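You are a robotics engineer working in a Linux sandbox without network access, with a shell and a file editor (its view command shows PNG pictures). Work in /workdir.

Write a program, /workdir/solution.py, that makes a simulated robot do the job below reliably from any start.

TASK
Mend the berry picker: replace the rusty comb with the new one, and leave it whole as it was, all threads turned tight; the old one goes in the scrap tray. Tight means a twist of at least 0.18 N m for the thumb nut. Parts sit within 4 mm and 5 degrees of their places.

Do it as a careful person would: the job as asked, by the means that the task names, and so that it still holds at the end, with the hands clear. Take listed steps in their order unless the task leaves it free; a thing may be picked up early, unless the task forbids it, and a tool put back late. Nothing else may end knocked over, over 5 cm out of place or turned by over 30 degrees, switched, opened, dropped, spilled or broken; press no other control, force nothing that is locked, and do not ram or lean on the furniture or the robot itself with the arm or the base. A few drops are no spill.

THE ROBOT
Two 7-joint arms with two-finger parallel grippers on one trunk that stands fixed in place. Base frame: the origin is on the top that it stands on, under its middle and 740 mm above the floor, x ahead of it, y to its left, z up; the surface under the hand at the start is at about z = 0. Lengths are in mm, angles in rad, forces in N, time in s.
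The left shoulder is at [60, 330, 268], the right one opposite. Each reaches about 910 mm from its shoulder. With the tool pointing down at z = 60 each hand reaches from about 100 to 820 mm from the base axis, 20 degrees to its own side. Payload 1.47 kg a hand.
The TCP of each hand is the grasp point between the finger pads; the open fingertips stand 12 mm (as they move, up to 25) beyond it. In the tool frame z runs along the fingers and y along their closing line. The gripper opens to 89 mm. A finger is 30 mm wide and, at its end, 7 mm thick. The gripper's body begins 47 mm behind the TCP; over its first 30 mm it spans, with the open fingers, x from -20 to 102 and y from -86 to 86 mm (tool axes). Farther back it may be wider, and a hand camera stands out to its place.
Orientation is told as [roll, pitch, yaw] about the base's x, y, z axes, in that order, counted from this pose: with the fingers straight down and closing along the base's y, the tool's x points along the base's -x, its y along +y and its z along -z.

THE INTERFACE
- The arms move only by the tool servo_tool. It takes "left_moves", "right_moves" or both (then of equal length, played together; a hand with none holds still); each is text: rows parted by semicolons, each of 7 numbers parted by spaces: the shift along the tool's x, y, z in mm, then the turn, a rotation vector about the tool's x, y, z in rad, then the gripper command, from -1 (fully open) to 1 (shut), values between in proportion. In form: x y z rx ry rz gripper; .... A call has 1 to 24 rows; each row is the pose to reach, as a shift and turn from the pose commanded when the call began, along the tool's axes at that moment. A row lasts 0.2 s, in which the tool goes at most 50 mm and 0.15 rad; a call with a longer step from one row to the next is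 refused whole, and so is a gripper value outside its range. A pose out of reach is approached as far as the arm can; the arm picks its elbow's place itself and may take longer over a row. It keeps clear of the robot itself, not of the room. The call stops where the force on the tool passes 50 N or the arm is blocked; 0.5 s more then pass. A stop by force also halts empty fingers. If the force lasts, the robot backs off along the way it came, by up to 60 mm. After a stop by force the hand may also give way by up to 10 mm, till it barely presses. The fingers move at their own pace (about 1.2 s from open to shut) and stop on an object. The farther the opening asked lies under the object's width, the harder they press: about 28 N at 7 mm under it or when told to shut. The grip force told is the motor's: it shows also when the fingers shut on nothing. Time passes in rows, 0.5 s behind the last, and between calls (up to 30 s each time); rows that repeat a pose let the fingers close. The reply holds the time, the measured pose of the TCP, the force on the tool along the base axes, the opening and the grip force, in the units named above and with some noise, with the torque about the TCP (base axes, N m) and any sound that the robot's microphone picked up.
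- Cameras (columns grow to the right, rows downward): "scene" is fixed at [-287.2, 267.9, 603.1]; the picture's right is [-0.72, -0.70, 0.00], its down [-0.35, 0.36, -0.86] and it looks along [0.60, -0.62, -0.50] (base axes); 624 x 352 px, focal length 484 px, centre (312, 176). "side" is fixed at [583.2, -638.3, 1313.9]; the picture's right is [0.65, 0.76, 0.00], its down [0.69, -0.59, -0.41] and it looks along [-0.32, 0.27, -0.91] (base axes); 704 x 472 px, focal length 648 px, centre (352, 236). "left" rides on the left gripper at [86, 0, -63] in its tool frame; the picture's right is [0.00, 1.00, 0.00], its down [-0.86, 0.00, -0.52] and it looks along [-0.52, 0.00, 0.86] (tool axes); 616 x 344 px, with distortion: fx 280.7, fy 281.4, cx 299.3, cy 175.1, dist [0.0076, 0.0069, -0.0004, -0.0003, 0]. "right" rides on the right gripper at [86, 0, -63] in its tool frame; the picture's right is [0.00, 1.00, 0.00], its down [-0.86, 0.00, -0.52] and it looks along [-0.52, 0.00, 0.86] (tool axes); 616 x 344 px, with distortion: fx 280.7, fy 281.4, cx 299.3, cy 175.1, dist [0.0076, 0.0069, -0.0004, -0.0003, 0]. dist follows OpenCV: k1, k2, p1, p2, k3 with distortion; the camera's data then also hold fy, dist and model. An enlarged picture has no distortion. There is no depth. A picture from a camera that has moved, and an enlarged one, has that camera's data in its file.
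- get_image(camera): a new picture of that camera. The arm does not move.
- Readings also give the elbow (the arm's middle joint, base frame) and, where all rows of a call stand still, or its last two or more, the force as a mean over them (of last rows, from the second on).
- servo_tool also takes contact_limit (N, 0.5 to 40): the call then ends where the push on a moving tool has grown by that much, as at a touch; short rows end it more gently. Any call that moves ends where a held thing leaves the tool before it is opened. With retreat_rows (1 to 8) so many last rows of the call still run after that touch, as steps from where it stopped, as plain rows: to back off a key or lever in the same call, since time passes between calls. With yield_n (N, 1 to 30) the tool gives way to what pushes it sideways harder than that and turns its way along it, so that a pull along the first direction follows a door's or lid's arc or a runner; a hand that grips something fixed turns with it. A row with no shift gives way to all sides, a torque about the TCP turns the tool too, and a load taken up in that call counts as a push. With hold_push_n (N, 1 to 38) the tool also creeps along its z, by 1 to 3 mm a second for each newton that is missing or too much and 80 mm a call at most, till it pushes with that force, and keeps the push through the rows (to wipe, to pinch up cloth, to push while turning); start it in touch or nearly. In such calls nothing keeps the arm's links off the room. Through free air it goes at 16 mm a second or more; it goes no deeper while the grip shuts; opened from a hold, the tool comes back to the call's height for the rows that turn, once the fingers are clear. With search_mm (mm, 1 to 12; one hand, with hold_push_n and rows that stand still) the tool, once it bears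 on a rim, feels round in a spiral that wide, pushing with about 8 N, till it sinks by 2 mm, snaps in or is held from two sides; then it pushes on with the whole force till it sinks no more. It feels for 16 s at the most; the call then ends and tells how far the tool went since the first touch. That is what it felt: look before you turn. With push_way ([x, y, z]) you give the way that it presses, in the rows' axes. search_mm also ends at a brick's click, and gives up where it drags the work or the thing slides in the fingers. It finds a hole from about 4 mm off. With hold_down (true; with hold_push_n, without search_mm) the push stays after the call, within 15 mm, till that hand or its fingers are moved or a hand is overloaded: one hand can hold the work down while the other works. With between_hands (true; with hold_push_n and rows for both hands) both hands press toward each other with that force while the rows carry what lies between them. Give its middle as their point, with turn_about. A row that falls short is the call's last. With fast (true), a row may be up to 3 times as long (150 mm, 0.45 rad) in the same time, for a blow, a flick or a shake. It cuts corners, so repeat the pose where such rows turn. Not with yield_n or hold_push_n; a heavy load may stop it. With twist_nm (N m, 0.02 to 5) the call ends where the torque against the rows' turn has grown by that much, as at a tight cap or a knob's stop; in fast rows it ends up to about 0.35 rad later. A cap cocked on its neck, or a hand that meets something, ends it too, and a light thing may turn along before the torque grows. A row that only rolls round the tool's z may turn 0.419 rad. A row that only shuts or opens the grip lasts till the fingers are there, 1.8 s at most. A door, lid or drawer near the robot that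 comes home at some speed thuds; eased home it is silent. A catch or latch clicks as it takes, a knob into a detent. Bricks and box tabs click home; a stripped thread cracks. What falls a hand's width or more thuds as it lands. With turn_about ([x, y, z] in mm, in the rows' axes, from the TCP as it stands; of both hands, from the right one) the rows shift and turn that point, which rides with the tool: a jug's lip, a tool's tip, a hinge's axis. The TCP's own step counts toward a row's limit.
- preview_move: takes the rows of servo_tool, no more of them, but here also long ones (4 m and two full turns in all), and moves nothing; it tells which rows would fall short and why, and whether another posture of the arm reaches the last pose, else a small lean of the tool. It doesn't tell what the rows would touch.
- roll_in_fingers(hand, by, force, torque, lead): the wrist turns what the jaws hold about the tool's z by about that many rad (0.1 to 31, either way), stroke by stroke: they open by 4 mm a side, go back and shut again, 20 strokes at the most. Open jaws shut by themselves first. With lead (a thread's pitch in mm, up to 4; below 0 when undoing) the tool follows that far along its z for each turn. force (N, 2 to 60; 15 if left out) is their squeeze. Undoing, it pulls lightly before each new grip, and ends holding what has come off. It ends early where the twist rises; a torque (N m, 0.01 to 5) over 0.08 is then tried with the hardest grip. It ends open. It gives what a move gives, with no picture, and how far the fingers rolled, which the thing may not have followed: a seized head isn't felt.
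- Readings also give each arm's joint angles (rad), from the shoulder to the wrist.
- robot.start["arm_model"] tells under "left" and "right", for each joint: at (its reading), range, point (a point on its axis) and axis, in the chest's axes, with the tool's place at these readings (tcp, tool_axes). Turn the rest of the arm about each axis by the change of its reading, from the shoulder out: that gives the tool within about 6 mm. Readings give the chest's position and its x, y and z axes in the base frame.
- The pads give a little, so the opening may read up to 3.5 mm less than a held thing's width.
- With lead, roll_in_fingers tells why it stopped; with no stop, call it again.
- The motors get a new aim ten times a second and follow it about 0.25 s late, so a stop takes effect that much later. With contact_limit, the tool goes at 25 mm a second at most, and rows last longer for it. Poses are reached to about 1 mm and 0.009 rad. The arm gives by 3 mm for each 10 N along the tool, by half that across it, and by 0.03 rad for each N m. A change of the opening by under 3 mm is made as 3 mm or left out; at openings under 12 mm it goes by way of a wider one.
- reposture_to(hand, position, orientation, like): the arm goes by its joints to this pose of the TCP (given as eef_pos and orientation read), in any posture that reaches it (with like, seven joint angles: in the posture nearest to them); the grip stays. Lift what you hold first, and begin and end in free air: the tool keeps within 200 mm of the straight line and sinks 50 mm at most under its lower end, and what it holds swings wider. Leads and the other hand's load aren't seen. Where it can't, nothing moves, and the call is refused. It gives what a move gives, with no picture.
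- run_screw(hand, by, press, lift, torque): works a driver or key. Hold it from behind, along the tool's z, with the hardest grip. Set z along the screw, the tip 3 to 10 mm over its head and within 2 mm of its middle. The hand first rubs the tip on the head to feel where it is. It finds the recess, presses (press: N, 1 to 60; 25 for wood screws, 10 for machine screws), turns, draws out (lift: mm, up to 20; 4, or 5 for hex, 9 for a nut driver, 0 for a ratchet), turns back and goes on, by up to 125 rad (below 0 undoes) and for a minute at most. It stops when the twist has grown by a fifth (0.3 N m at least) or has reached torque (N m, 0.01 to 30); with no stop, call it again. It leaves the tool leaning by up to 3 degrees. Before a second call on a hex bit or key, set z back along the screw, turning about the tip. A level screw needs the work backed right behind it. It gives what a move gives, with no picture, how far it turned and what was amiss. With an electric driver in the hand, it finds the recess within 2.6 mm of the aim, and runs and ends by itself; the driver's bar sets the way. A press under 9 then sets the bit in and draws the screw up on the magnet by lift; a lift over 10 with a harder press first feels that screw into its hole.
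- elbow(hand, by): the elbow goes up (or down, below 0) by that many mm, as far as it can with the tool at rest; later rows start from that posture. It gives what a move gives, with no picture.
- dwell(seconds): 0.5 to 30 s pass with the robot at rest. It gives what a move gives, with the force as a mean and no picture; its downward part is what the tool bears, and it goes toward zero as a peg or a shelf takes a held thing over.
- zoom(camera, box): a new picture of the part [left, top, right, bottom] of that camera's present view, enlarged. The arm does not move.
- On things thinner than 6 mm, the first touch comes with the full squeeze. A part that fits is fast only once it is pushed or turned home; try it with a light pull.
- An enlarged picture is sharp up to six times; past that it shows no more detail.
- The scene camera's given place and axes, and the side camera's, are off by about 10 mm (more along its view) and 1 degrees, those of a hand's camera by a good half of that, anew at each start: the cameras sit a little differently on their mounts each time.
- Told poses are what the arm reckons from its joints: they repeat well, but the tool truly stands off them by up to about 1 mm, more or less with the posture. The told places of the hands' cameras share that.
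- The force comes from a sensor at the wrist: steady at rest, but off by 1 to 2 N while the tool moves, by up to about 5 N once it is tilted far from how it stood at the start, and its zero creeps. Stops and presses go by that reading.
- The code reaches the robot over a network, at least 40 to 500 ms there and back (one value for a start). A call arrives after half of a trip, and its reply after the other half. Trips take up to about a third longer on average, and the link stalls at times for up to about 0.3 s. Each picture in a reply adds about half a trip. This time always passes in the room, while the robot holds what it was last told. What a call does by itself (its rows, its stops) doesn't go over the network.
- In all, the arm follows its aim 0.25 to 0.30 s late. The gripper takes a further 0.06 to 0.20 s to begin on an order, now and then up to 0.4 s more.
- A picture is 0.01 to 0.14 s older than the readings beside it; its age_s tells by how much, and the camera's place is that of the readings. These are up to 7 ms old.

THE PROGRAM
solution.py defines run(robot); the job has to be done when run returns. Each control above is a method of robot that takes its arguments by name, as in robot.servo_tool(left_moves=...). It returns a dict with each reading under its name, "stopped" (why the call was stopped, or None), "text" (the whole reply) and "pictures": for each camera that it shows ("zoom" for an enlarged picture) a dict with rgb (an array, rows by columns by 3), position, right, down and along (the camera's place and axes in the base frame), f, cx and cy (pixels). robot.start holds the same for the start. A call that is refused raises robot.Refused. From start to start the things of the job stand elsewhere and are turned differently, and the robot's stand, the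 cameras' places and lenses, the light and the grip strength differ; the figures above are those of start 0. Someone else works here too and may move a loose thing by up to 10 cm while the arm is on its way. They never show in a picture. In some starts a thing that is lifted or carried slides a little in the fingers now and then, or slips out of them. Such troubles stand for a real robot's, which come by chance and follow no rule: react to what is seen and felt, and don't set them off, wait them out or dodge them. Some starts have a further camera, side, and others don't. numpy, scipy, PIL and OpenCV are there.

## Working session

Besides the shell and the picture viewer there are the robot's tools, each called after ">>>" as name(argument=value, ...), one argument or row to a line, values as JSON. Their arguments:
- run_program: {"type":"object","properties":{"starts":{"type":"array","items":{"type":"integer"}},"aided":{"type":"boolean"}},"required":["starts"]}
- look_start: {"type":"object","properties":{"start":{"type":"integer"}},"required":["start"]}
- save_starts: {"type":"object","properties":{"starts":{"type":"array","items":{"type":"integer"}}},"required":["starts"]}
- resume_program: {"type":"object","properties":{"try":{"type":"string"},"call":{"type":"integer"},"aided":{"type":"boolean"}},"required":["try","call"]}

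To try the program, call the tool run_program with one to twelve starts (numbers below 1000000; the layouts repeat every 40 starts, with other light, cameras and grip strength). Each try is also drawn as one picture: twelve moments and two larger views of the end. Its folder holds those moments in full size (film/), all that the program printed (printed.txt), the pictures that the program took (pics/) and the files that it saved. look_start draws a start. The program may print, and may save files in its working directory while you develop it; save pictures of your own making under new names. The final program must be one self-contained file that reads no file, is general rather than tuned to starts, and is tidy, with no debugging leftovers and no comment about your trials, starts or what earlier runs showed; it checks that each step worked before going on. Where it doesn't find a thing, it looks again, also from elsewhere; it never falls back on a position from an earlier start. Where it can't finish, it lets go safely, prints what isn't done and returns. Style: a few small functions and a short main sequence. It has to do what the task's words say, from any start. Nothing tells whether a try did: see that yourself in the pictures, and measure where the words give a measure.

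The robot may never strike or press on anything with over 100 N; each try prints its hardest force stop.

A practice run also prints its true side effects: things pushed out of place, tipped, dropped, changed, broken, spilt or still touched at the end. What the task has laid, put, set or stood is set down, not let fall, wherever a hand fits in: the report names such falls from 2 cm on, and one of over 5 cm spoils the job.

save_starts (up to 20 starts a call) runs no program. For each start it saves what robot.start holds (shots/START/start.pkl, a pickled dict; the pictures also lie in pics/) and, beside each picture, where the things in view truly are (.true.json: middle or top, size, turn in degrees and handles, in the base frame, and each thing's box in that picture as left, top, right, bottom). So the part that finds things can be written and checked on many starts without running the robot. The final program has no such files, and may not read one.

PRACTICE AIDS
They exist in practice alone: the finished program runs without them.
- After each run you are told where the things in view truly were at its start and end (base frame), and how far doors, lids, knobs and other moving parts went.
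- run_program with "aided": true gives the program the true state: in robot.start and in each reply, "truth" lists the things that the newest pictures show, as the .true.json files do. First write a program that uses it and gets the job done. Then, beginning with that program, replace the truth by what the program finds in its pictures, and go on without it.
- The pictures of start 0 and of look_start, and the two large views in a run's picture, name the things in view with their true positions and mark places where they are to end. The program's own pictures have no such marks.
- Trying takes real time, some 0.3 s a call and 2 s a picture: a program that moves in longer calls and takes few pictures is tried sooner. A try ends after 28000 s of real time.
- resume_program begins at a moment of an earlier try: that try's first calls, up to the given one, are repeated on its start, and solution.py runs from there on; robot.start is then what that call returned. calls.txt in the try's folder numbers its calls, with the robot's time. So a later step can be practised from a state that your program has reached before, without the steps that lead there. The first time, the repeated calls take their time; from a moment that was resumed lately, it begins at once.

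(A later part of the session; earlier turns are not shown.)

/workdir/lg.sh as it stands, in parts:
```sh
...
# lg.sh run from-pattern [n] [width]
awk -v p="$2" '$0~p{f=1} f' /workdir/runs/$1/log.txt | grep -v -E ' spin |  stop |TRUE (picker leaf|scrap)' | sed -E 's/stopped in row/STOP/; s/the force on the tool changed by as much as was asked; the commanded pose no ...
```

>>> run_program(
  starts=[44,75,43,45,49,61,54,74,42,50,51,56],
  aided=true,
)

```text
start 44: the program ran to its end; ended at 1676 s after 760 calls; force stops 0; side effects: none; picture: runs/029_start44/film.png
truly, at the start (base frame, mm): new comb middle [228.0, 88.0, 7.0], turned -99.0 degrees; picker hood middle [265.0, 250.0, 51.0], turned -90.0 degrees; picker handle middle [267.0, 250.0, 106.0], turned -90.0 degrees; thumb nut middle [220.0, 296.0, 92.0], turned -90.0 degrees; thumb nut middle [220.0, 204.0, 92.0], turned -90.0 degrees; rusty comb middle [178.0, 250.0, 19.0], turned -90.0 degrees; scrap tray top [188.0, -129.0, 4.0], turned -75.0 degrees; picker leaflet middle [512.0, 125.0, 133.0], turned -90.0 degrees; berry punnet middle [620.0, 550.0, 35.0], turned -90.0 degrees; picker sole middle [265.0, 250.0, 49.0], turned -90.0 degrees; scrap tray middle [188.0, -129.0, 11.0], turned -75.0 degrees
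truly, at the end (base frame, mm): new comb middle [178.0, 248.0, 19.0], turned -89.0 degrees; picker hood middle [265.0, 250.0, 51.0], turned -89.0 degrees; picker handle middle [267.0, 249.0, 106.0], turned -89.0 degrees; thumb nut middle [219.0, 295.0, 92.0], turned -136.0 degrees; thumb nut middle [221.0, 203.0, 92.0], turned -169.0 degrees; rusty comb middle [195.0, -128.0, 11.0], turned 105.0 degrees; scrap tray top [188.0, -129.0, 4.0], turned -75.0 degrees; picker sole middle [265.0, 250.0, 49.0], turned -89.0 degrees; picker leaflet middle [512.0, 125.0, 133.0], turned -90.0 degrees
The picker is mended.

start 75: the program ran to its end; ended at 1660 s after 800 calls; force stops 0; side effects: none; picture: runs/029_start75/film.png
truly, at the start (base frame, mm): new comb middle [181.0, 65.0, 7.0], turned 99.0 degrees; picker hood middle [265.0, 250.0, 51.0], turned -90.0 degrees; picker handle middle [267.0, 250.0, 106.0], turned -90.0 degrees; thumb nut middle [220.0, 296.0, 92.0], turned -90.0 degrees; thumb nut middle [220.0, 204.0, 92.0], turned -90.0 degrees; rusty comb middle [178.0, 250.0, 19.0], turned -90.0 degrees; scrap tray top [262.0, -174.0, 4.0], turned -101.0 degrees; picker leaflet middle [519.0, 108.0, 133.0], turned -100.0 degrees; picker sole middle [265.0, 250.0, 49.0], turned -90.0 degrees; scrap tray middle [262.0, -174.0, 11.0], turned -101.0 degrees; berry punnet middle [620.0, 550.0, 35.0], turned -90.0 degrees
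truly, at the end (base frame, mm): new comb middle [178.0, 248.0, 19.0], turned -88.0 degrees; picker hood middle [264.0, 250.0, 51.0], turned -90.0 degrees; picker handle middle [267.0, 249.0, 106.0], turned -90.0 degrees; thumb nut middle [219.0, 296.0, 92.0], turned -169.0 degrees; thumb nut middle [220.0, 204.0, 92.0], turned 100.0 degrees; rusty comb middle [270.0, -178.0, 11.0], turned 82.0 degrees; scrap tray top [262.0, -174.0, 4.0], turned -101.0 degrees; picker sole middle [265.0, 250.0, 49.0], turned -89.0 degrees; picker leaflet middle [527.0, 164.0, 133.0], turned -102.0 degrees
The picker is mended.

start 43: the program ran to its end; ended at 1761 s after 818 calls; force stops 0; side effects: none; picture: runs/029_start43/film.png
truly, at the start (base frame, mm): new comb middle [214.0, 70.0, 7.0], turned 89.0 degrees; picker hood middle [265.0, 250.0, 51.0], turned -90.0 degrees; picker handle middle [267.0, 250.0, 106.0], turned -90.0 degrees; thumb nut middle [220.0, 296.0, 92.0], turned -90.0 degrees; thumb nut middle [220.0, 204.0, 92.0], turned -90.0 degrees; rusty comb middle [178.0, 250.0, 19.0], turned -90.0 degrees; scrap tray top [179.0, -188.0, 4.0], turned -96.0 degrees; picker leaflet middle [537.0, 115.0, 133.0], turned -102.0 degrees; picker sole middle [265.0, 250.0, 49.0], turned -90.0 degrees
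truly, at the end (base frame, mm): new comb middle [178.0, 249.0, 19.0], turned -90.0 degrees; picker hood middle [264.0, 250.0, 51.0], turned -89.0 degrees; picker handle middle [266.0, 250.0, 106.0], turned -89.0 degrees; thumb nut middle [219.0, 295.0, 92.0], turned 100.0 degrees; thumb nut middle [221.0, 203.0, 92.0], turned 135.0 degrees; rusty comb middle [179.0, -200.0, 11.0], turned -8.0 degrees; scrap tray top [179.0, -188.0, 4.0], turned -96.0 degrees; picker sole middle [265.0, 250.0, 49.0], turned -89.0 degrees; picker leaflet middle [537.0, 115.0, 133.0], turned -102.0 degrees
The picker is mended.

start 45: the program ran to its end; ended at 1412 s after 759 calls; force stops 0; side effects: none; picture: runs/029_start45/film.png
truly, at the start (base frame, mm): new comb middle [240.0, 55.0, 7.0], turned -159.0 degrees; picker hood middle [265.0, 250.0, 51.0], turned -90.0 degrees; picker handle middle [267.0, 250.0, 106.0], turned -90.0 degrees; thumb nut middle [220.0, 296.0, 92.0], turned -90.0 degrees; thumb nut middle [220.0, 204.0, 92.0], turned -90.0 degrees; rusty comb middle [178.0, 250.0, 19.0], turned -90.0 degrees; scrap tray top [373.0, -173.0, 4.0], turned -79.0 degrees; picker leaflet middle [538.0, 164.0, 133.0], turned -99.0 degrees; picker sole middle [265.0, 250.0, 49.0], turned -90.0 degrees; scrap tray middle [373.0, -173.0, 11.0], turned -79.0 degrees; berry punnet middle [620.0, 550.0, 35.0], turned -90.0 degrees
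truly, at the end (base frame, mm): new comb middle [177.0, 251.0, 19.0], turned -90.0 degrees; picker hood middle [264.0, 251.0, 51.0], turned -90.0 degrees; picker handle middle [266.0, 250.0, 106.0], turned -90.0 degrees; thumb nut middle [219.0, 297.0, 92.0], turned -86.0 degrees; thumb nut middle [219.0, 205.0, 92.0], turned 56.0 degrees; rusty comb middle [384.0, -170.0, 11.0], turned 98.0 degrees; scrap tray top [373.0, -173.0, 4.0], turned -79.0 degrees; picker sole middle [264.0, 251.0, 49.0], turned -90.0 degrees; picker leaflet middle [538.0, 164.0, 133.0], turned -99.0 degrees
The picker is mended.

start 49: the program ran to its end; ended at 1411 s after 742 calls; force stops 0; side effects: none; picture: runs/029_start49/film.png
truly, at the start (base frame, mm): new comb middle [121.0, 57.0, 7.0], turned -1.0 degrees; picker hood middle [265.0, 250.0, 51.0], turned -90.0 degrees; picker handle middle [267.0, 250.0, 106.0], turned -90.0 degrees; thumb nut middle [220.0, 296.0, 92.0], turned -90.0 degrees; thumb nut middle [220.0, 204.0, 92.0], turned -90.0 degrees; rusty comb middle [178.0, 250.0, 19.0], turned -90.0 degrees; scrap tray top [274.0, -160.0, 4.0], turned -68.0 degrees; picker leaflet middle [594.0, 75.0, 133.0], turned -86.0 degrees; picker sole middle [265.0, 250.0, 49.0], turned -90.0 degrees; scrap tray middle [274.0, -160.0, 11.0], turned -68.0 degrees
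truly, at the end (base frame, mm): new comb middle [178.0, 248.0, 19.0], turned -89.0 degrees; picker hood middle [265.0, 250.0, 51.0], turned -89.0 degrees; picker handle middle [267.0, 251.0, 106.0], turned -89.0 degrees; thumb nut middle [219.0, 295.0, 92.0], turned 99.0 degrees; thumb nut middle [221.0, 203.0, 92.0], turned 106.0 degrees; rusty comb middle [283.0, -156.0, 11.0], turned 113.0 degrees; scrap tray top [274.0, -160.0, 4.0], turned -68.0 degrees; picker sole middle [265.0, 250.0, 49.0], turned -89.0 degrees; picker leaflet middle [594.0, 75.0, 133.0], turned -86.0 degrees
The picker is mended.

start 61: the program ran to its end; ended at 1021 s after 448 calls; force stops 0; side effects: none; picture: runs/029_start61/film.png
truly, at the start (base frame, mm): new comb middle [130.0, 91.0, 7.0], turned 73.0 degrees; picker hood middle [265.0, 250.0, 51.0], turned -90.0 degrees; picker handle middle [267.0, 250.0, 106.0], turned -90.0 degrees; thumb nut middle [220.0, 296.0, 92.0], turned -90.0 degrees; thumb nut middle [220.0, 204.0, 92.0], turned -90.0 degrees; rusty comb middle [178.0, 250.0, 19.0], turned -90.0 degrees; scrap tray top [354.0, -180.0, 4.0], turned -93.0 degrees; picker leaflet middle [553.0, 171.0, 133.0], turned -89.0 degrees; berry punnet middle [620.0, 550.0, 35.0], turned -90.0 degrees; scrap tray middle [354.0, -180.0, 11.0], turned -93.0 degrees; picker sole middle [265.0, 250.0, 49.0], turned -90.0 degrees
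truly, at the end (base frame, mm): new comb middle [130.0, 91.0, 7.0], turned 73.0 degrees; picker hood middle [288.0, 60.0, 39.0], turned -105.0 degrees; picker handle middle [327.0, -357.0, 32.0], turned -170.0 degrees; thumb nut middle [391.0, -454.0, 9.0], turned -111.0 degrees; thumb nut middle [434.0, -414.0, 9.0], turned -115.0 degrees; rusty comb middle [364.0, 223.0, 68.0], turned 65.0 degrees; scrap tray top [354.0, -180.0, 4.0], turned -93.0 degrees; picker sole middle [265.0, 249.0, 49.0], turned 90.0 degrees; picker leaflet middle [553.0, 171.0, 133.0], turned -89.0 degrees; berry punnet middle [620.0, 550.0, 35.0], turned -90.0 degrees
Stopped: the right hand did not get to a height of 300. Not done: scrap (rusty comb), fit (new comb), fit (hood), fit (handle), fit (thumb nut), fit (thumb nut), turn_round (picker)
rque')[2]; out = []; arm.jaws(0)
    ~~~~~~~~~^^^^^^^^^^^^^
  File "solution.py", line 754, in take_hold
    raise Trouble("the nut is not on its stud")
<run_path>.Trouble: the nut is not on its stud

start 54: the program ran to its end; ended at 1340 s after 721 calls; force stops 0; side effects: none; picture: runs/029_start54/film.png
truly, at the start (base frame, mm): new comb middle [257.0, -315.0, 7.0], turned 107.0 degrees; picker hood middle [215.0, -100.0, 51.0], turned -90.0 degrees; picker handle middle [217.0, -100.0, 106.0], turned -90.0 degrees; thumb nut middle [170.0, -54.0, 92.0], turned -90.0 degrees; thumb nut middle [170.0, -146.0, 92.0], turned -90.0 degrees; rusty comb middle [128.0, -100.0, 19.0], turned -90.0 degrees; scrap tray top [236.0, -523.0, 4.0], turned -71.0 degrees; picker leaflet middle [536.0, -194.0, 133.0], turned -93.0 degrees; picker sole middle [215.0, -100.0, 49.0], turned -90.0 degrees; scrap tray middle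 [236.0, -523.0, 11.0], turned -71.0 degrees; berry punnet middle [570.0, 200.0, 35.0], turned -90.0 degrees; berry punnet middle [570.0, -700.0, 35.0], turned -90.0 degrees
truly, at the end (base frame, mm): new comb middle [128.0, -101.0, 19.0], turned -89.0 degrees; picker hood middle [215.0, -100.0, 51.0], turned -89.0 degrees; picker handle middle [217.0, -101.0, 106.0], turned -89.0 degrees; thumb nut middle [169.0, -55.0, 92.0], turned -50.0 degrees; thumb nut middle [171.0, -147.0, 92.0], turned -73.0 degrees; rusty comb middle [232.0, -521.0, 11.0], turned -68.0 degrees; scrap tray top [236.0, -523.0, 4.0], turned -71.0 degrees; picker sole middle [215.0, -100.0, 49.0], turned -89.0 degrees; picker leaflet middle [536.0, -194.0, 133.0], turned -93.0 degrees
The picker is mended.

start 74: the program ran to its end; ended at 1237 s after 667 calls; force stops 0; side effects: none; picture: runs/029_start74/film.png
truly, at the start (base frame, mm): new comb middle [217.0, -300.0, 7.0], turned 51.0 degrees; picker hood middle [215.0, -100.0, 51.0], turned -90.0 degrees; picker handle middle [217.0, -100.0, 106.0], turned -90.0 degrees; thumb nut middle [170.0, -54.0, 92.0], turned -90.0 degrees; thumb nut middle [170.0, -146.0, 92.0], turned -90.0 degrees; rusty comb middle [128.0, -100.0, 19.0], turned -90.0 degrees; scrap tray top [158.0, -496.0, 4.0], turned -77.0 degrees; picker leaflet middle [510.0, -278.0, 133.0], turned -77.0 degrees; picker sole middle [215.0, -100.0, 49.0], turned -90.0 degrees; scrap tray middle [158.0, -496.0, 11.0], turned -77.0 degrees; berry punnet middle [570.0, -700.0, 35.0], turned -90.0 degrees; berry punnet middle [570.0, 200.0, 35.0], turned -90.0 degrees
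truly, at the end (base frame, mm): new comb middle [129.0, -102.0, 19.0], turned -89.0 degrees; picker hood middle [216.0, -100.0, 51.0], turned -89.0 degrees; picker handle middle [218.0, -101.0, 106.0], turned -89.0 degrees; thumb nut middle [170.0, -55.0, 92.0], turned -74.0 degrees; thumb nut middle [171.0, -147.0, 92.0], turned -45.0 degrees; rusty comb middle [155.0, -497.0, 11.0], turned -75.0 degrees; scrap tray top [158.0, -496.0, 4.0], turned -77.0 degrees; picker sole middle [215.0, -100.0, 49.0], turned -89.0 degrees; picker leaflet middle [510.0, -278.0, 133.0], turned -77.0 degrees
The picker is mended.

start 42: the program ran to its end; ended at 1602 s after 739 calls; force stops 0; side effects: none; picture: runs/029_start42/film.png
truly, at the start (base frame, mm): new comb middle [314.0, -296.0, 7.0], turned 117.0 degrees; picker hood middle [215.0, -100.0, 51.0], turned -90.0 degrees; picker handle middle [217.0, -100.0, 106.0], turned -90.0 degrees; thumb nut middle [170.0, -54.0, 92.0], turned -90.0 degrees; thumb nut middle [170.0, -146.0, 92.0], turned -90.0 degrees; rusty comb middle [128.0, -100.0, 19.0], turned -90.0 degrees; scrap tray top [263.0, -524.0, 4.0], turned -71.0 degrees; picker leaflet middle [548.0, -174.0, 133.0], turned -93.0 degrees; picker sole middle [215.0, -100.0, 49.0], turned -90.0 degrees; scrap tray middle [263.0, -524.0, 11.0], turned -71.0 degrees; berry punnet middle [570.0, 200.0, 35.0], turned -90.0 degrees; berry punnet middle [570.0, -700.0, 35.0], turned -90.0 degrees
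truly, at the end (base frame, mm): new comb middle [127.0, -101.0, 19.0], turned -89.0 degrees; picker hood middle [215.0, -100.0, 51.0], turned -90.0 degrees; picker handle middle [217.0, -100.0, 106.0], turned -90.0 degrees; thumb nut middle [169.0, -54.0, 92.0], turned -61.0 degrees; thumb nut middle [170.0, -146.0, 92.0], turned -39.0 degrees; rusty comb middle [261.0, -523.0, 11.0], turned -68.0 degrees; scrap tray top [263.0, -524.0, 4.0], turned -71.0 degrees; picker sole middle [214.0, -99.0, 49.0], turned -90.0 degrees; picker leaflet middle [548.0, -174.0, 133.0], turned -93.0 degrees
The picker is mended.

start 50: the program ran to its end; ended at 1503 s after 802 calls; force stops 0; side effects: none; picture: runs/029_start50/film.png
truly, at the start (base frame, mm): new comb middle [179.0, 95.0, 7.0], turned -2.0 degrees; picker hood middle [265.0, 250.0, 51.0], turned -90.0 degrees; picker handle middle [267.0, 250.0, 106.0], turned -90.0 degrees; thumb nut middle [220.0, 296.0, 92.0], turned -90.0 degrees; thumb nut middle [220.0, 204.0, 92.0], turned -90.0 degrees; rusty comb middle [178.0, 250.0, 19.0], turned -90.0 degrees; scrap tray top [269.0, -143.0, 4.0], turned -90.0 degrees; picker leaflet middle [553.0, 68.0, 133.0], turned -81.0 degrees; scrap tray middle [269.0, -143.0, 11.0], turned -90.0 degrees; picker sole middle [265.0, 250.0, 49.0], turned -90.0 degrees
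truly, at the end (base frame, mm): new comb middle [282.0, 243.0, 70.0], turned 77.0 degrees; picker hood middle [337.0, 63.0, 39.0], turned -110.0 degrees; picker handle middle [455.0, -243.0, 32.0], turned -152.0 degrees; thumb nut middle [390.0, -348.0, 9.0], turned -126.0 degrees; thumb nut middle [328.0, -336.0, 9.0], turned -134.0 degrees; rusty comb middle [276.0, -143.0, 11.0], turned 90.0 degrees; scrap tray top [269.0, -143.0, 4.0], turned -90.0 degrees; picker sole middle [266.0, 249.0, 49.0], turned 90.0 degrees; picker leaflet middle [553.0, 68.0, 133.0], turned -81.0 degrees; berry punnet middle [620.0, 550.0, 35.0], turned -90.0 degrees
Stopped: the new comb is not to be found within reach. Not done: fit (new comb), fit (hood), fit (handle), fit (thumb nut), fit (thumb nut), turn_round (picker)
rque')[2]; out = []; arm.jaws(0)
    ~~~~~~~~~^^^^^^^^^^^^^
  File "solution.py", line 754, in take_hold
    raise Trouble("the nut is not on its stud")
<run_path>.Trouble: the nut is not on its stud

start 51: the program ran to its end; ended at 1546 s after 772 calls; force stops 0; side effects: none; picture: runs/029_start51/film.png
truly, at the start (base frame, mm): new comb middle [176.0, 64.0, 7.0], turned 39.0 degrees; picker hood middle [265.0, 250.0, 51.0], turned -90.0 degrees; picker handle middle [267.0, 250.0, 106.0], turned -90.0 degrees; thumb nut middle [220.0, 296.0, 92.0], turned -90.0 degrees; thumb nut middle [220.0, 204.0, 92.0], turned -90.0 degrees; rusty comb middle [178.0, 250.0, 19.0], turned -90.0 degrees; scrap tray top [286.0, -159.0, 4.0], turned -89.0 degrees; picker leaflet middle [580.0, 102.0, 133.0], turned -90.0 degrees; scrap tray middle [286.0, -159.0, 11.0], turned -89.0 degrees; picker sole middle [265.0, 250.0, 49.0],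 turned -90.0 degrees
truly, at the end (base frame, mm): new comb middle [178.0, 249.0, 19.0], turned -89.0 degrees; picker hood middle [265.0, 251.0, 51.0], turned -89.0 degrees; picker handle middle [267.0, 250.0, 106.0], turned -90.0 degrees; thumb nut middle [219.0, 296.0, 92.0], turned -171.0 degrees; thumb nut middle [220.0, 204.0, 92.0], turned 145.0 degrees; rusty comb middle [296.0, -158.0, 11.0], turned 90.0 degrees; scrap tray top [286.0, -159.0, 4.0], turned -89.0 degrees; picker sole middle [265.0, 250.0, 49.0], turned -89.0 degrees; picker leaflet middle [580.0, 102.0, 133.0], turned -90.0 degrees
The picker is mended.

start 56: the program ran to its end; ended at 1321 s after 683 calls; force stops 0; side effects: none; picture: runs/029_start56/film.png
truly, at the start (base frame, mm): new comb middle [198.0, -284.0, 7.0], turned -71.0 degrees; picker hood middle [215.0, -100.0, 51.0], turned -90.0 degrees; picker handle middle [217.0, -100.0, 106.0], turned -90.0 degrees; thumb nut middle [170.0, -54.0, 92.0], turned -90.0 degrees; thumb nut middle [170.0, -146.0, 92.0], turned -90.0 degrees; rusty comb middle [128.0, -100.0, 19.0], turned -90.0 degrees; scrap tray top [148.0, -520.0, 4.0], turned -85.0 degrees; picker leaflet middle [500.0, -221.0, 133.0], turned -71.0 degrees; picker sole middle [215.0, -100.0, 49.0], turned -90.0 degrees; berry punnet middle [570.0, 200.0, 35.0], turned -90.0 degrees; scrap tray middle [148.0, -520.0, 11.0], turned -85.0 degrees; berry punnet middle [570.0, -700.0, 35.0], turned -90.0 degrees
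truly, at the end (base frame, mm): new comb middle [129.0, -102.0, 19.0], turned -88.0 degrees; picker hood middle [215.0, -99.0, 51.0], turned -89.0 degrees; picker handle middle [216.0, -99.0, 106.0], turned -89.0 degrees; thumb nut middle [169.0, -55.0, 92.0], turned 100.0 degrees; thumb nut middle [171.0, -147.0, 92.0], turned 23.0 degrees; rusty comb middle [144.0, -535.0, 11.0], turned -83.0 degrees; scrap tray top [148.0, -520.0, 4.0], turned -85.0 degrees; picker sole middle [215.0, -100.0, 49.0], turned -89.0 degrees; picker leaflet middle [500.0, -221.0, 133.0], turned -71.0 degrees
The picker is mended.
```

```bash
cd /workdir; for s in 44 75 43 45 49 61 54 74 42 50 51 56; do echo "== $s"; grep -E 'TROUBLE|BREAK|SOUND.*thud|TRUE picker leaf' runs/029_start$s/log.txt | sed -E 's/\[[-0-9., ]+\] \[.*F\[.*//; s/, / /g; s/ +/ /g' | cut -c1-130; done
```

```text
== 44
 1 1.6 TRUE picker leaflet (512.0 125.0 133.0) -90.0 0
 162 367.4 TROUBLE the nut is not on its stud 
 724 1617.3 BREAK [-0.08 -0.28 -0.3 -0.24 -0.23 -0.27 -0.2 -0.22 -0.23 -0.21 -0.16 -0.19 -0.14 -0.13]
 758 1672.1 BREAK [-0.33 -0.35 -0.33 -0.28 -0.16 -0.3 -0.25 -0.22 -0.19 -0.23 -0.25 -0.17 -0.23 -0.13]
== 75
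 1 1.3 TRUE picker leaflet (519.0 108.0 133.0) -100.0 0
 252 581.8 TRUE picker leaflet (525.0 106.0 133.0) -98.0 0
 380 798.2 TRUE picker leaflet (527.0 164.0 133.0) -102.0 0
 544 1161.8 TROUBLE the jaws did not shut squarely on the thumb nut 
 661 1458.2 TROUBLE the right hand did not get to a height of 150 
 760 1601.8 BREAK [-0.1 -0.08 -0.03 -0.02 -0.24 -0.35 -0.33 -0.35 -0.34 -0.3 -0.25 -0.25 -0.28 -0.22]
 798 1657.2 BREAK [-0.23 -0.2 -0.19 -0.17 -0.13 -0.15 -0.13 -0.09 -0.07 -0.06 -0.01 -0.12 -0.28 -0.33]
== 43
 1 1.1 TRUE picker leaflet (537.0 115.0 133.0) -102.0 0
 306 731.8 TROUBLE the rusty comb is not in the tray 
 681 1550.6 TROUBLE the picker does not sit in its frame 
 778 1698.5 BREAK [-0.31 -0.27 -0.23 -0.2 -0.25 -0.22 -0.21 -0.18 -0.17 -0.1 -0.11 -0.12 -0.12 -0.11]
 816 1757.8 BREAK [-0.19 -0.16 -0.14 -0.12 -0.12 -0.12 -0.11 -0.1 -0.07 -0.02 -0.02 -0.12 -0.23 -0.29]
== 45
 1 1.0 TRUE picker leaflet (538.0 164.0 133.0) -99.0 0
 272 557.0 TROUBLE the right hand did not get to 
 380 715.3 TROUBLE the right hand did not get to 
 723 1366.7 BREAK [-0.29 -0.26 -0.36 -0.2 -0.26 -0.27 -0.18 -0.26 -0.19 -0.17 -0.16 -0.12 -0.19 -0.09]
 757 1409.9 BREAK [-0.33 -0.23 -0.23 -0.32 -0.23 -0.25 -0.16 -0.17 -0.15 -0.17 -0.17 -0.13 -0.14 -0.13]
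== 49
 1 1.0 TRUE picker leaflet (594.0 75.0 133.0) -86.0 0
 702 1359.4 BREAK [-0.27 -0.23 -0.23 -0.21 -0.2 -0.2 -0.17 -0.14 -0.15 -0.14 -0.11 -0.09 -0.09 -0.06]
 740 1408.7 BREAK [-0.02 -0.22 -0.31 -0.3 -0.23 -0.36 -0.41 -0.22 -0.26 -0.22 -0.14 -0.19 -0.19 -0.15]
== 61
 1 1.6 TRUE picker leaflet (553.0 171.0 133.0) -89.0 0
 282 680.6 TROUBLE the rusty comb has slipped out 
 330 777.0 TROUBLE the right hand did not get to a height of 300 
 348 815.3 TROUBLE the right hand did not get to a height of 300 
 366 852.5 TROUBLE the right hand did not get to a height of 300 
 384 891.6 TROUBLE the right hand did not get to a height of 300 
 402 929.6 TROUBLE the right hand did not get to a height of 300 
 420 967.8 TROUBLE the right hand did not get to a height of 300 
 438 1005.9 TROUBLE the right hand did not get to a height of 300 
== 54
 1 1.2 TRUE picker leaflet (536.0 -194.0 133.0) -93.0 0
 89 212.6 SOUND ['heard: thud']
 90 213.7 TROUBLE the thumb nut has slipped out 
 344 663.4 TROUBLE the left hand did not get to a height of 300 
 685 1294.0 BREAK [-0.32 -0.27 -0.21 -0.16 -0.24 -0.15 -0.12 -0.11 -0.15 -0.14 -0.14 -0.16 -0.06 -0.1]
 719 1337.1 BREAK [-0.34 -0.28 -0.27 -0.28 -0.28 -0.12 -0.27 -0.11 -0.05 -0.16 -0.1 -0.04 -0.13 -0.07]
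== 74
 1 1.2 TRUE picker leaflet (510.0 -278.0 133.0) -77.0 0
 320 608.3 TROUBLE the left hand did not get to 
 324 612.2 TROUBLE the left hand did not get to 
 629 1189.7 BREAK [-0.3 -0.29 -0.3 -0.26 -0.26 -0.22 -0.22 -0.14 -0.2 -0.1 -0.1 -0.12 -0.12 -0.1]
 665 1233.7 BREAK [-0.29 -0.27 -0.24 -0.24 -0.24 -0.21 -0.22 -0.16 -0.17 -0.15 -0.12 -0.1 -0.1 -0.08]
== 42
 1 1.6 TRUE picker leaflet (548.0 -174.0 133.0) -93.0 0
 703 1545.1 BREAK [-0.18 -0.18 -0.2 -0.25 -0.16 -0.14 -0.14 -0.2 -0.2 -0.14 -0.22 -0.13 -0.08 -0.12]
 737 1598.0 BREAK [-0.3 -0.32 -0.34 -0.35 -0.31 -0.32 -0.27 -0.29 -0.3 -0.32 -0.23 -0.27 -0.24 -0.28]
== 50
 1 1.0 TRUE picker leaflet (553.0 68.0 133.0) -81.0 0
 338 651.1 TROUBLE the right hand did not get to 
 403 764.2 TROUBLE the new comb is not to be found within reach 
 468 885.2 TROUBLE the new comb is not to be found within reach 
 533 1004.6 TROUBLE the new comb is not to be found within reach 
 598 1122.8 TROUBLE the new comb is not to be found within reach 
 663 1243.1 TROUBLE the new comb is not to be found within reach 
 728 1366.4 TROUBLE the new comb is not to be found within reach 
 793 1484.1 TROUBLE the new comb is not to be found within reach 
== 51
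 1 1.1 TRUE picker leaflet (580.0 102.0 133.0) -90.0 0
 734 1492.5 BREAK [-0.01 -0.2 -0.28 -0.4 -0.25 -0.3 -0.25 -0.25 -0.19 -0.25 -0.19 -0.21 -0.17 -0.19]
 770 1543.3 BREAK [-0.31 -0.34 -0.29 -0.28 -0.26 -0.25 -0.25 -0.22 -0.21 -0.2 -0.19 -0.18 -0.17 -0.19]
== 56
 1 1.2 TRUE picker leaflet (500.0 -221.0 133.0) -71.0 0
 643 1270.8 BREAK [-0.25 -0.25 -0.23 -0.22 -0.22 -0.21 -0.22 -0.23 -0.19 -0.18 -0.17 -0.14 -0.14 -0.16]
 681 1318.6 BREAK [-0.33 -0.48 -0.33 -0.23 -0.24 -0.26 -0.37 -0.26 -0.25 -0.31 -0.23 -0.27 -0.24 -0.18]
```

View /workdir/runs/029_start61/film.png

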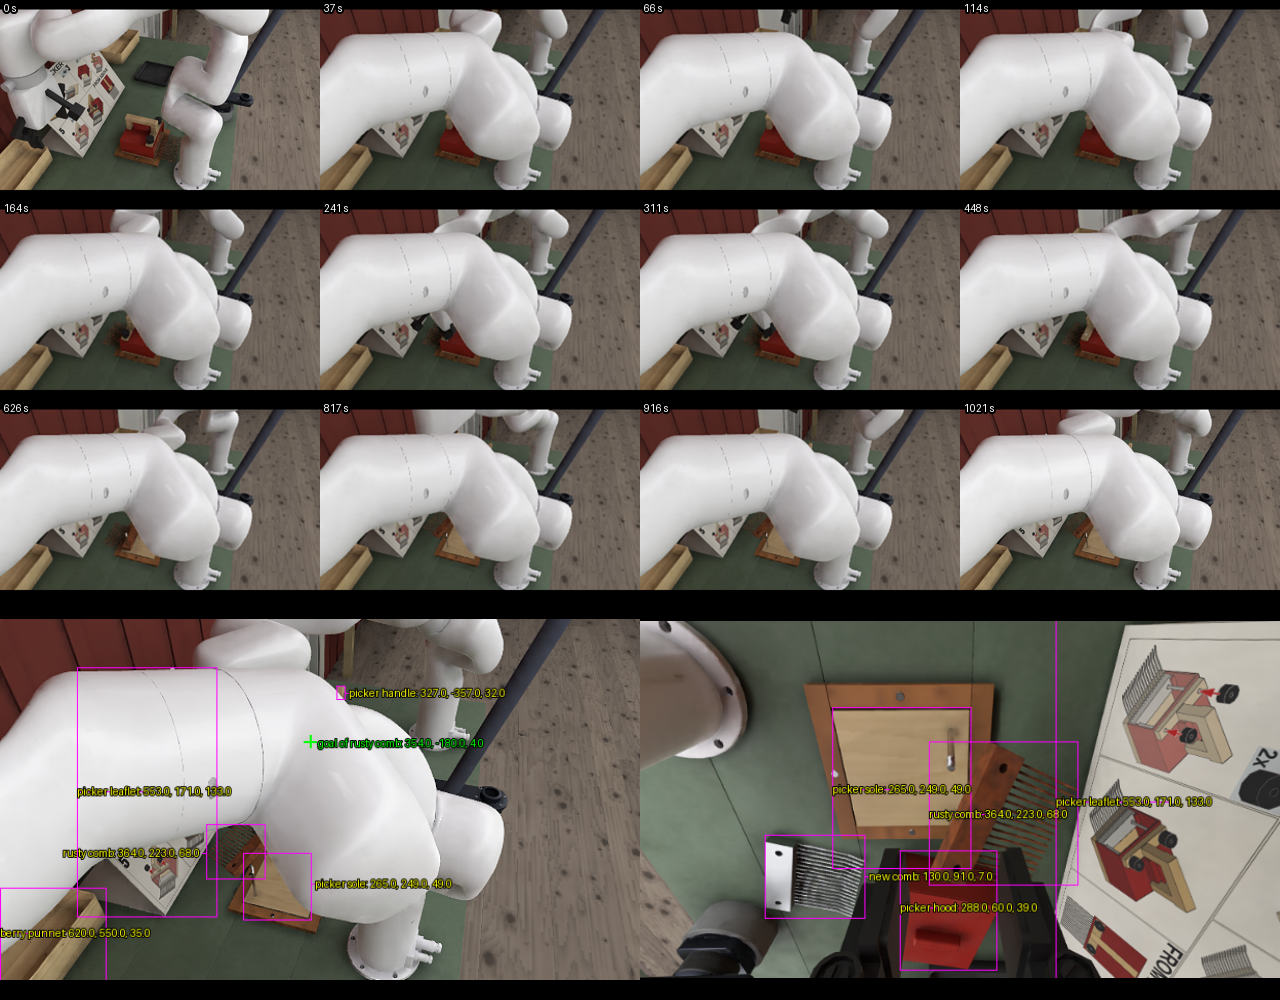

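```bash
cd /workdir; show(){ awk -v a=$2 -v b=$3 '$1>=a && $1<=b' runs/029_start$1/log.txt | grep -v -E ' spin |TRUE (scrap|berry)' | sed -E 's/stopped in row/STOP/; s/the force on the tool changed by as much as was asked; the commanded pose now lies.*//; s/, / /g; s/ +/ /g' | cut -c1-${4:-200}; }; echo == 61; show 61 262 331; echo == 50; show 50 318 345
```

```text
== 61
 262 638.3 way rusty comb -1.57 0
 266 651.3 holes studs 0.47 [[0.44 0.27] [0.51 0.23]] [[0.0 0.12] [0.0 -0.25]] 92.37
 270 659.8 exact [-1.99 0.58 -0.4 ] [-0. -0. 0.01]
 272 662.4 exact [ 0.61 -0.02 0.6 ] [ 0.01 0. -0. ]
 274 665.8 exact [-0.49 -0.12 -0.8 ] [-0. -0. -0.]
 275 669.1 feel 43.0 True [309.7 248.9 42.7] [-0.002 0.004 1.573] F[0.0 -0.4 0.0] T[0.06 0.02 0.0] w47.2 g0.2 
 276 671.1 TRUE rusty comb (351.0 249.0 19.0) 90.0 1
 276 671.1 grasp rusty comb [310.0 249.0 43.1] [-0.003 0.004 1.573] F[0.5 -0.5 0.6] T[0.07 -0.02 -0.01] w32.1 g27.9 
 277 676.5 TRUE rusty comb (352.0 249.0 105.0) 90.0 1
 277 676.5 feel 130.0 True [310.1 248.9 129.2] [-0.002 0.004 1.573] F[0.4 -0.2 -1.0] T[0.04 0.1 0.01] w32.1 g28.5 
 278 677.7 TRUE rusty comb (361.0 236.0 81.0) 75.0 18
 279 679.1 TRUE rusty comb (364.0 223.0 68.0) 65.0 26
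 282 680.6 holes rusty comb 0.47 [[0.24 0.24] [0.26 0.22]] None None
 282 680.6 TROUBLE the rusty comb has slipped out [309.9 249.6 150.8] [-0.002 0.004 1.573] F[-0.1 -0.5 0.2] T[0.08 0.01 -0.01] w0.0 g20.7 
 287 690.5 on studs rusty comb [(0.76 [-9.99 -18.62 5.89]) (0.76 [2.01 2.38 5.5]) (0.66 [5.01 -27.62 8.64]) (0.65 [17.01 -3.62 9.03])]
 291 701.4 lookout tray [(0.96 [360.0 -180.0 0.0])]
 292 701.4 way rusty comb -1.57 0
 294 715.1 feel 190.0 True [310.3 249.2 190.3] [0.002 0.0 1.572] F[0.0 0.1 0.4] T[0.0 0.01 0.01] w52.4 g0.0 
 297 716.5 holes rusty comb 0.35 [[0.32 0.27] [0.3 0.25]] None None
 302 725.9 lookout rusty comb [(0.89 [318.0 261.0 2.62] 0.0) (0.85 [330.0 243.0 2.62] 68) (0.77 [324.0 258.0 5.76] 0.0) (0.72 [333.0 243.0 5.76] 68)]
 303 725.9 way rusty comb 1.57 0
 305 736.2 feel 190.0 True [317.9 260.8 190.1] [-0.002 -0.002 -2.093] F[-0.1 -0.4 -0.2] T[0.07 0.01 0.0] w52.4 g0.1 
 308 737.6 holes rusty comb 0.35 [[0.33 0.32] [0.18 0.16]] None None
 310 740.1 way rusty comb 1.57 0
 313 746.6 feel 209 True [330.3 243.3 209.3] [-0.004 0.0 -2.093] F[0.2 -0.4 0.3] T[0.07 0.04 0.01] w52.4 g0.0 
 316 748.0 holes rusty comb 0.35 [[0.45 0.41] [0.44 0.43]] None None
 321 756.8 lookout rusty comb [(0.94 [315.0 291.0 2.49] 0.0) (0.86 [321.0 285.0 5.63] 0.0) (0.82 [327.0 243.0 2.49] 68) (0.71 [333.0 243.0 5.63] 68)]
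 322 756.8 way rusty comb 1.57 0
 324 768.8 feel 190.0 True [315.0 290.8 191.4] [0.0 -0.003 -2.226] F[0.2 -0.5 0.1] T[0.08 0.06 -0.01] w52.4 g0.1 
 327 770.2 holes rusty comb 0.35 [[0.33 0.3] [0.29 0.28]] None None
 329 775.6 stop right [316.0 288.9 281.1] [-0.004 -0.002 -2.224] F[0.2 -0.5 0.5] T[0.09 0.07 0.0] w52.4 g0.1 right hand out of reach approached as far as the arm can: row 4 (row 4: the arm is stretche
 330 777.0 TROUBLE the right hand did not get to a height of 300 [316.2 288.9 281.0] [-0.004 -0.002 -2.224] F[0.2 -0.7 0.4] T[0.11 0.06 0.0] w52.4 g0.1 
== 50
 319 627.1 holes new comb 0.70 [[0.7 0.17] [0.69 0.18]] [[-0.25 -0.12] [-0.12 -0.12]] 91.88
 319 627.1 rise new comb 0.0 0.0
 323 631.5 exact [-0.43 0.26 -0.3 ] [-0.01 0.01 0. ]
 325 633.4 exact [ 0.38 -0.34 -0.2 ] [0. 0. 0.]
 327 635.3 exact [ 0.38 -0.34 -0.2 ] [ 0. 0. -0.01]
 328 638.6 stop right [179.6 135.5 33.3] [-0.002 -0.004 3.101] F[-0.6 0.3 1.2] T[-0.2 -0.09 -0.01] w46.8 g0.0 STOP 12 (right hand): 
 329 639.7 feel 31.0 False [179.6 135.6 33.3] [-0.002 -0.004 3.101] F[-0.6 0.4 0.6] T[-0.23 -0.08 0.0] w46.8 g0.0 
 330 641.1 grasp new comb [179.9 136.0 33.5] [0.0 0.003 3.103] F[-0.2 1.9 1.8] T[-0.21 -0.03 0.0] w32.1 g28.3 
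 331 642.8 TRUE new comb (178.0 94.0 127.0) -2.0 0
 332 643.9 TRUE new comb (178.0 94.0 126.0) -2.0 0
 335 644.9 holes new comb 0.61 [[0.52 0.35] [0.72 0.34]] [[-0.25 -0.88] [0.25 -1.0]] 91.5
 335 644.9 in hand new comb [[-0.47 0.89 0.5] [-0.52 0.99 0.5]] [179.2 135.6 152.9] [-0.002 0.003 3.102] F[-0.6 1.2 -1.5] T[-0.15 -0.06 -0.01] w32.1 g28.2 
 336 646.9 TRUE new comb (260.0 207.0 126.0) -7.0 1
 337 650.0 TRUE new comb (282.0 243.0 70.0) 77.0 90
 337 650.0 stop right [265.4 248.4 153.1] [-0.005 0.005 -1.592] F[-0.8 1.3 -0.1] T[-0.19 -0.1 0.0] w0.0 g17.2 STOP 13 (right hand): the held thing left the tool; the commanded pose is now the measured
 338 651.1 TROUBLE the right hand did not get to [265. 248. 153.] [265.2 248.5 153.1] [-0.005 0.005 -1.596] F[-0.9 1.3 -0.1] T[-0.18 -0.1 0.0] w0.0 g17.7 
 343 658.3 on studs new comb [(0.74 [-25.25 -14.1 9.16]) (0.64 [-73.25 -29.1 7.2]) (0.64 [-73.25 12.9 4.84]) (0.62 [-109.25 -32.1 6.41])]
 344 658.3 way new comb 1.57 0
```

```bash
cd /workdir; for f in runs/0{19,20,21,22,27,28,29}_start*/log.txt; do n=$(grep -c -E 'left the tool|slipped out' $f); [ $n -gt 0 ] && { echo "#### $f"; grep -n -E 'left the tool|TROUBLE.*slipped out' $f | cut -d: -f1 | while read l; do sed -n "$((l-5)),$((l+2))p" $f | grep -E 'TRUE (new|rusty|thumb|picker h)|left the tool|slipped out|grasp|thud' | sed -E 's/ F\[.*w([0-9.]+) g.*/ w\1/; s/, / /g; s/ +/ /g' | cut -c1-110; echo --; done; }; done 2>/dev/null | head -120
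```

```text
#### runs/021_start0/log.txt
 377 737.2 TRUE picker handle (395.0 100.0 140.0) -49.0 0
 378 738.5 TRUE picker handle (396.0 99.0 140.0) -49.0 0
 382 743.0 TRUE picker handle (366.0 -23.0 35.0) -87.0 3
 382 743.0 stop left [278.7 -44.3 179.1] [0.009 -0.007 0.249] w0.0
 383 744.4 TRUE picker handle (367.0 -25.0 32.0) -89.0 0
--
#### runs/022_start42/log.txt
 183 368.6 TRUE thumb nut (169.0 -147.0 169.0) -41.0 0
 187 375.1 TRUE thumb nut (296.0 80.0 9.0) -48.0 0
 187 375.1 SOUND ['heard: thud']
 187 375.1 stop left [297.2 124.6 189.7] [0.002 0.004 1.545] w0.0
--
#### runs/022_start43/log.txt
 244 614.7 TRUE rusty comb (178.0 249.0 16.0) -90.0 6
 244 614.7 stop right [248.0 184.4 89.1] [-0.002 0.007 -1.581] w0.0
--
 271 661.8 TRUE rusty comb (181.0 251.0 17.0) -90.0 6
 271 661.8 stop right [243.3 197.5 87.1] [0.0 0.007 -1.586] w0.0
 273 665.2 TRUE rusty comb (176.0 252.0 16.0) -91.0 10
--
#### runs/022_start45/log.txt
 242 519.5 TRUE rusty comb (180.0 249.0 54.0) -90.0 16
 244 520.9 TRUE rusty comb (197.0 252.0 18.0) -91.0 4
 244 520.9 stop right [283.2 192.5 98.5] [-0.007 -0.001 -1.545] w0.0
--
#### runs/022_start48/log.txt
 424 786.2 TRUE picker handle (399.0 -9.0 32.0) -60.0 0
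 424 786.2 grasp handle [384.9 -18.2 72.4] [0.0 -0.002 0.532] w21.9
 425 787.6 TRUE picker handle (393.0 -12.0 36.0) -57.0 2
 426 788.8 TRUE picker handle (371.0 -15.0 32.0) -57.0 0
 429 789.9 TROUBLE the handle has slipped out [385.0 -18.1 179.9] [0.0 -0.002 0.53] w0.0
--
#### runs/022_start49/log.txt
 258 534.5 TRUE rusty comb (179.0 249.0 48.0) -90.0 13
 260 535.9 TRUE rusty comb (179.0 251.0 16.0) -90.0 6
 260 535.9 stop right [267.4 180.5 91.6] [-0.004 -0.002 1.648] w0.0
--
 293 583.4 TRUE rusty comb (179.0 251.0 16.0) -91.0 6
 293 583.4 stop right [263.5 184.7 90.3] [0.01 0.002 -1.511] w0.0
--
#### runs/022_start54/log.txt
 256 530.3 TRUE rusty comb (130.0 -102.0 115.0) -90.0 0
 261 535.5 TRUE rusty comb (296.0 -441.0 31.0) -74.0 25
 261 535.5 stop right [296.6 -477.5 140.2] [0.005 0.005 -1.325] w0.0
 262 536.6 TRUE rusty comb (309.0 -442.0 25.0) -70.0 19
--
#### runs/022_start61/log.txt
 85 238.6 TRUE thumb nut (432.0 -417.0 169.0) -93.0 0
 89 247.9 TRUE thumb nut (432.0 -417.0 73.0) -93.0 0
 90 250.7 TRUE thumb nut (432.0 -417.0 9.0) -102.0 0
 90 250.7 stop right [432.6 -417.8 56.9] [-0.004 -0.002 2.557] w0.0
 91 252.1 TROUBLE the thumb nut has slipped out [432.6 -417.7 56.9] [-0.004 -0.002 2.557] w0.0
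--
 89 247.9 TRUE thumb nut (432.0 -417.0 73.0) -93.0 0
 90 250.7 TRUE thumb nut (432.0 -417.0 9.0) -102.0 0
 90 250.7 stop right [432.6 -417.8 56.9] [-0.004 -0.002 2.557] w0.0
 91 252.1 TROUBLE the thumb nut has slipped out [432.6 -417.7 56.9] [-0.004 -0.002 2.557] w0.0
--
#### runs/029_start50/log.txt
 332 643.9 TRUE new comb (178.0 94.0 126.0) -2.0 0
 336 646.9 TRUE new comb (260.0 207.0 126.0) -7.0 1
 337 650.0 TRUE new comb (282.0 243.0 70.0) 77.0 90
 337 650.0 stop right [265.4 248.4 153.1] [-0.005 0.005 -1.592] w0.0
--
#### runs/029_start54/log.txt
 86 208.2 TRUE thumb nut (293.0 176.0 171.0) 33.0 0
 89 212.6 TRUE thumb nut (291.0 176.0 9.0) 22.0 0
 89 212.6 SOUND ['heard: thud']
 89 212.6 stop left [292.7 175.2 138.5] [0.009 -0.004 1.676] w0.0
 90 213.7 TROUBLE the thumb nut has slipped out [292.7 175.3 138.4] [0.007 -0.004 1.676] w0.0
--
 89 212.6 TRUE thumb nut (291.0 176.0 9.0) 22.0 0
 89 212.6 SOUND ['heard: thud']
 89 212.6 stop left [292.7 175.2 138.5] [0.009 -0.004 1.676] w0.0
 90 213.7 TROUBLE the thumb nut has slipped out [292.7 175.3 138.4] [0.007 -0.004 1.676] w0.0
--
#### runs/029_start61/log.txt
 277 676.5 TRUE rusty comb (352.0 249.0 105.0) 90.0 1
 278 677.7 TRUE rusty comb (361.0 236.0 81.0) 75.0 18
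 279 679.1 TRUE rusty comb (364.0 223.0 68.0) 65.0 26
 282 680.6 TROUBLE the rusty comb has slipped out [309.9 249.6 150.8] [-0.002 0.004 1.573] w0.0
--
```

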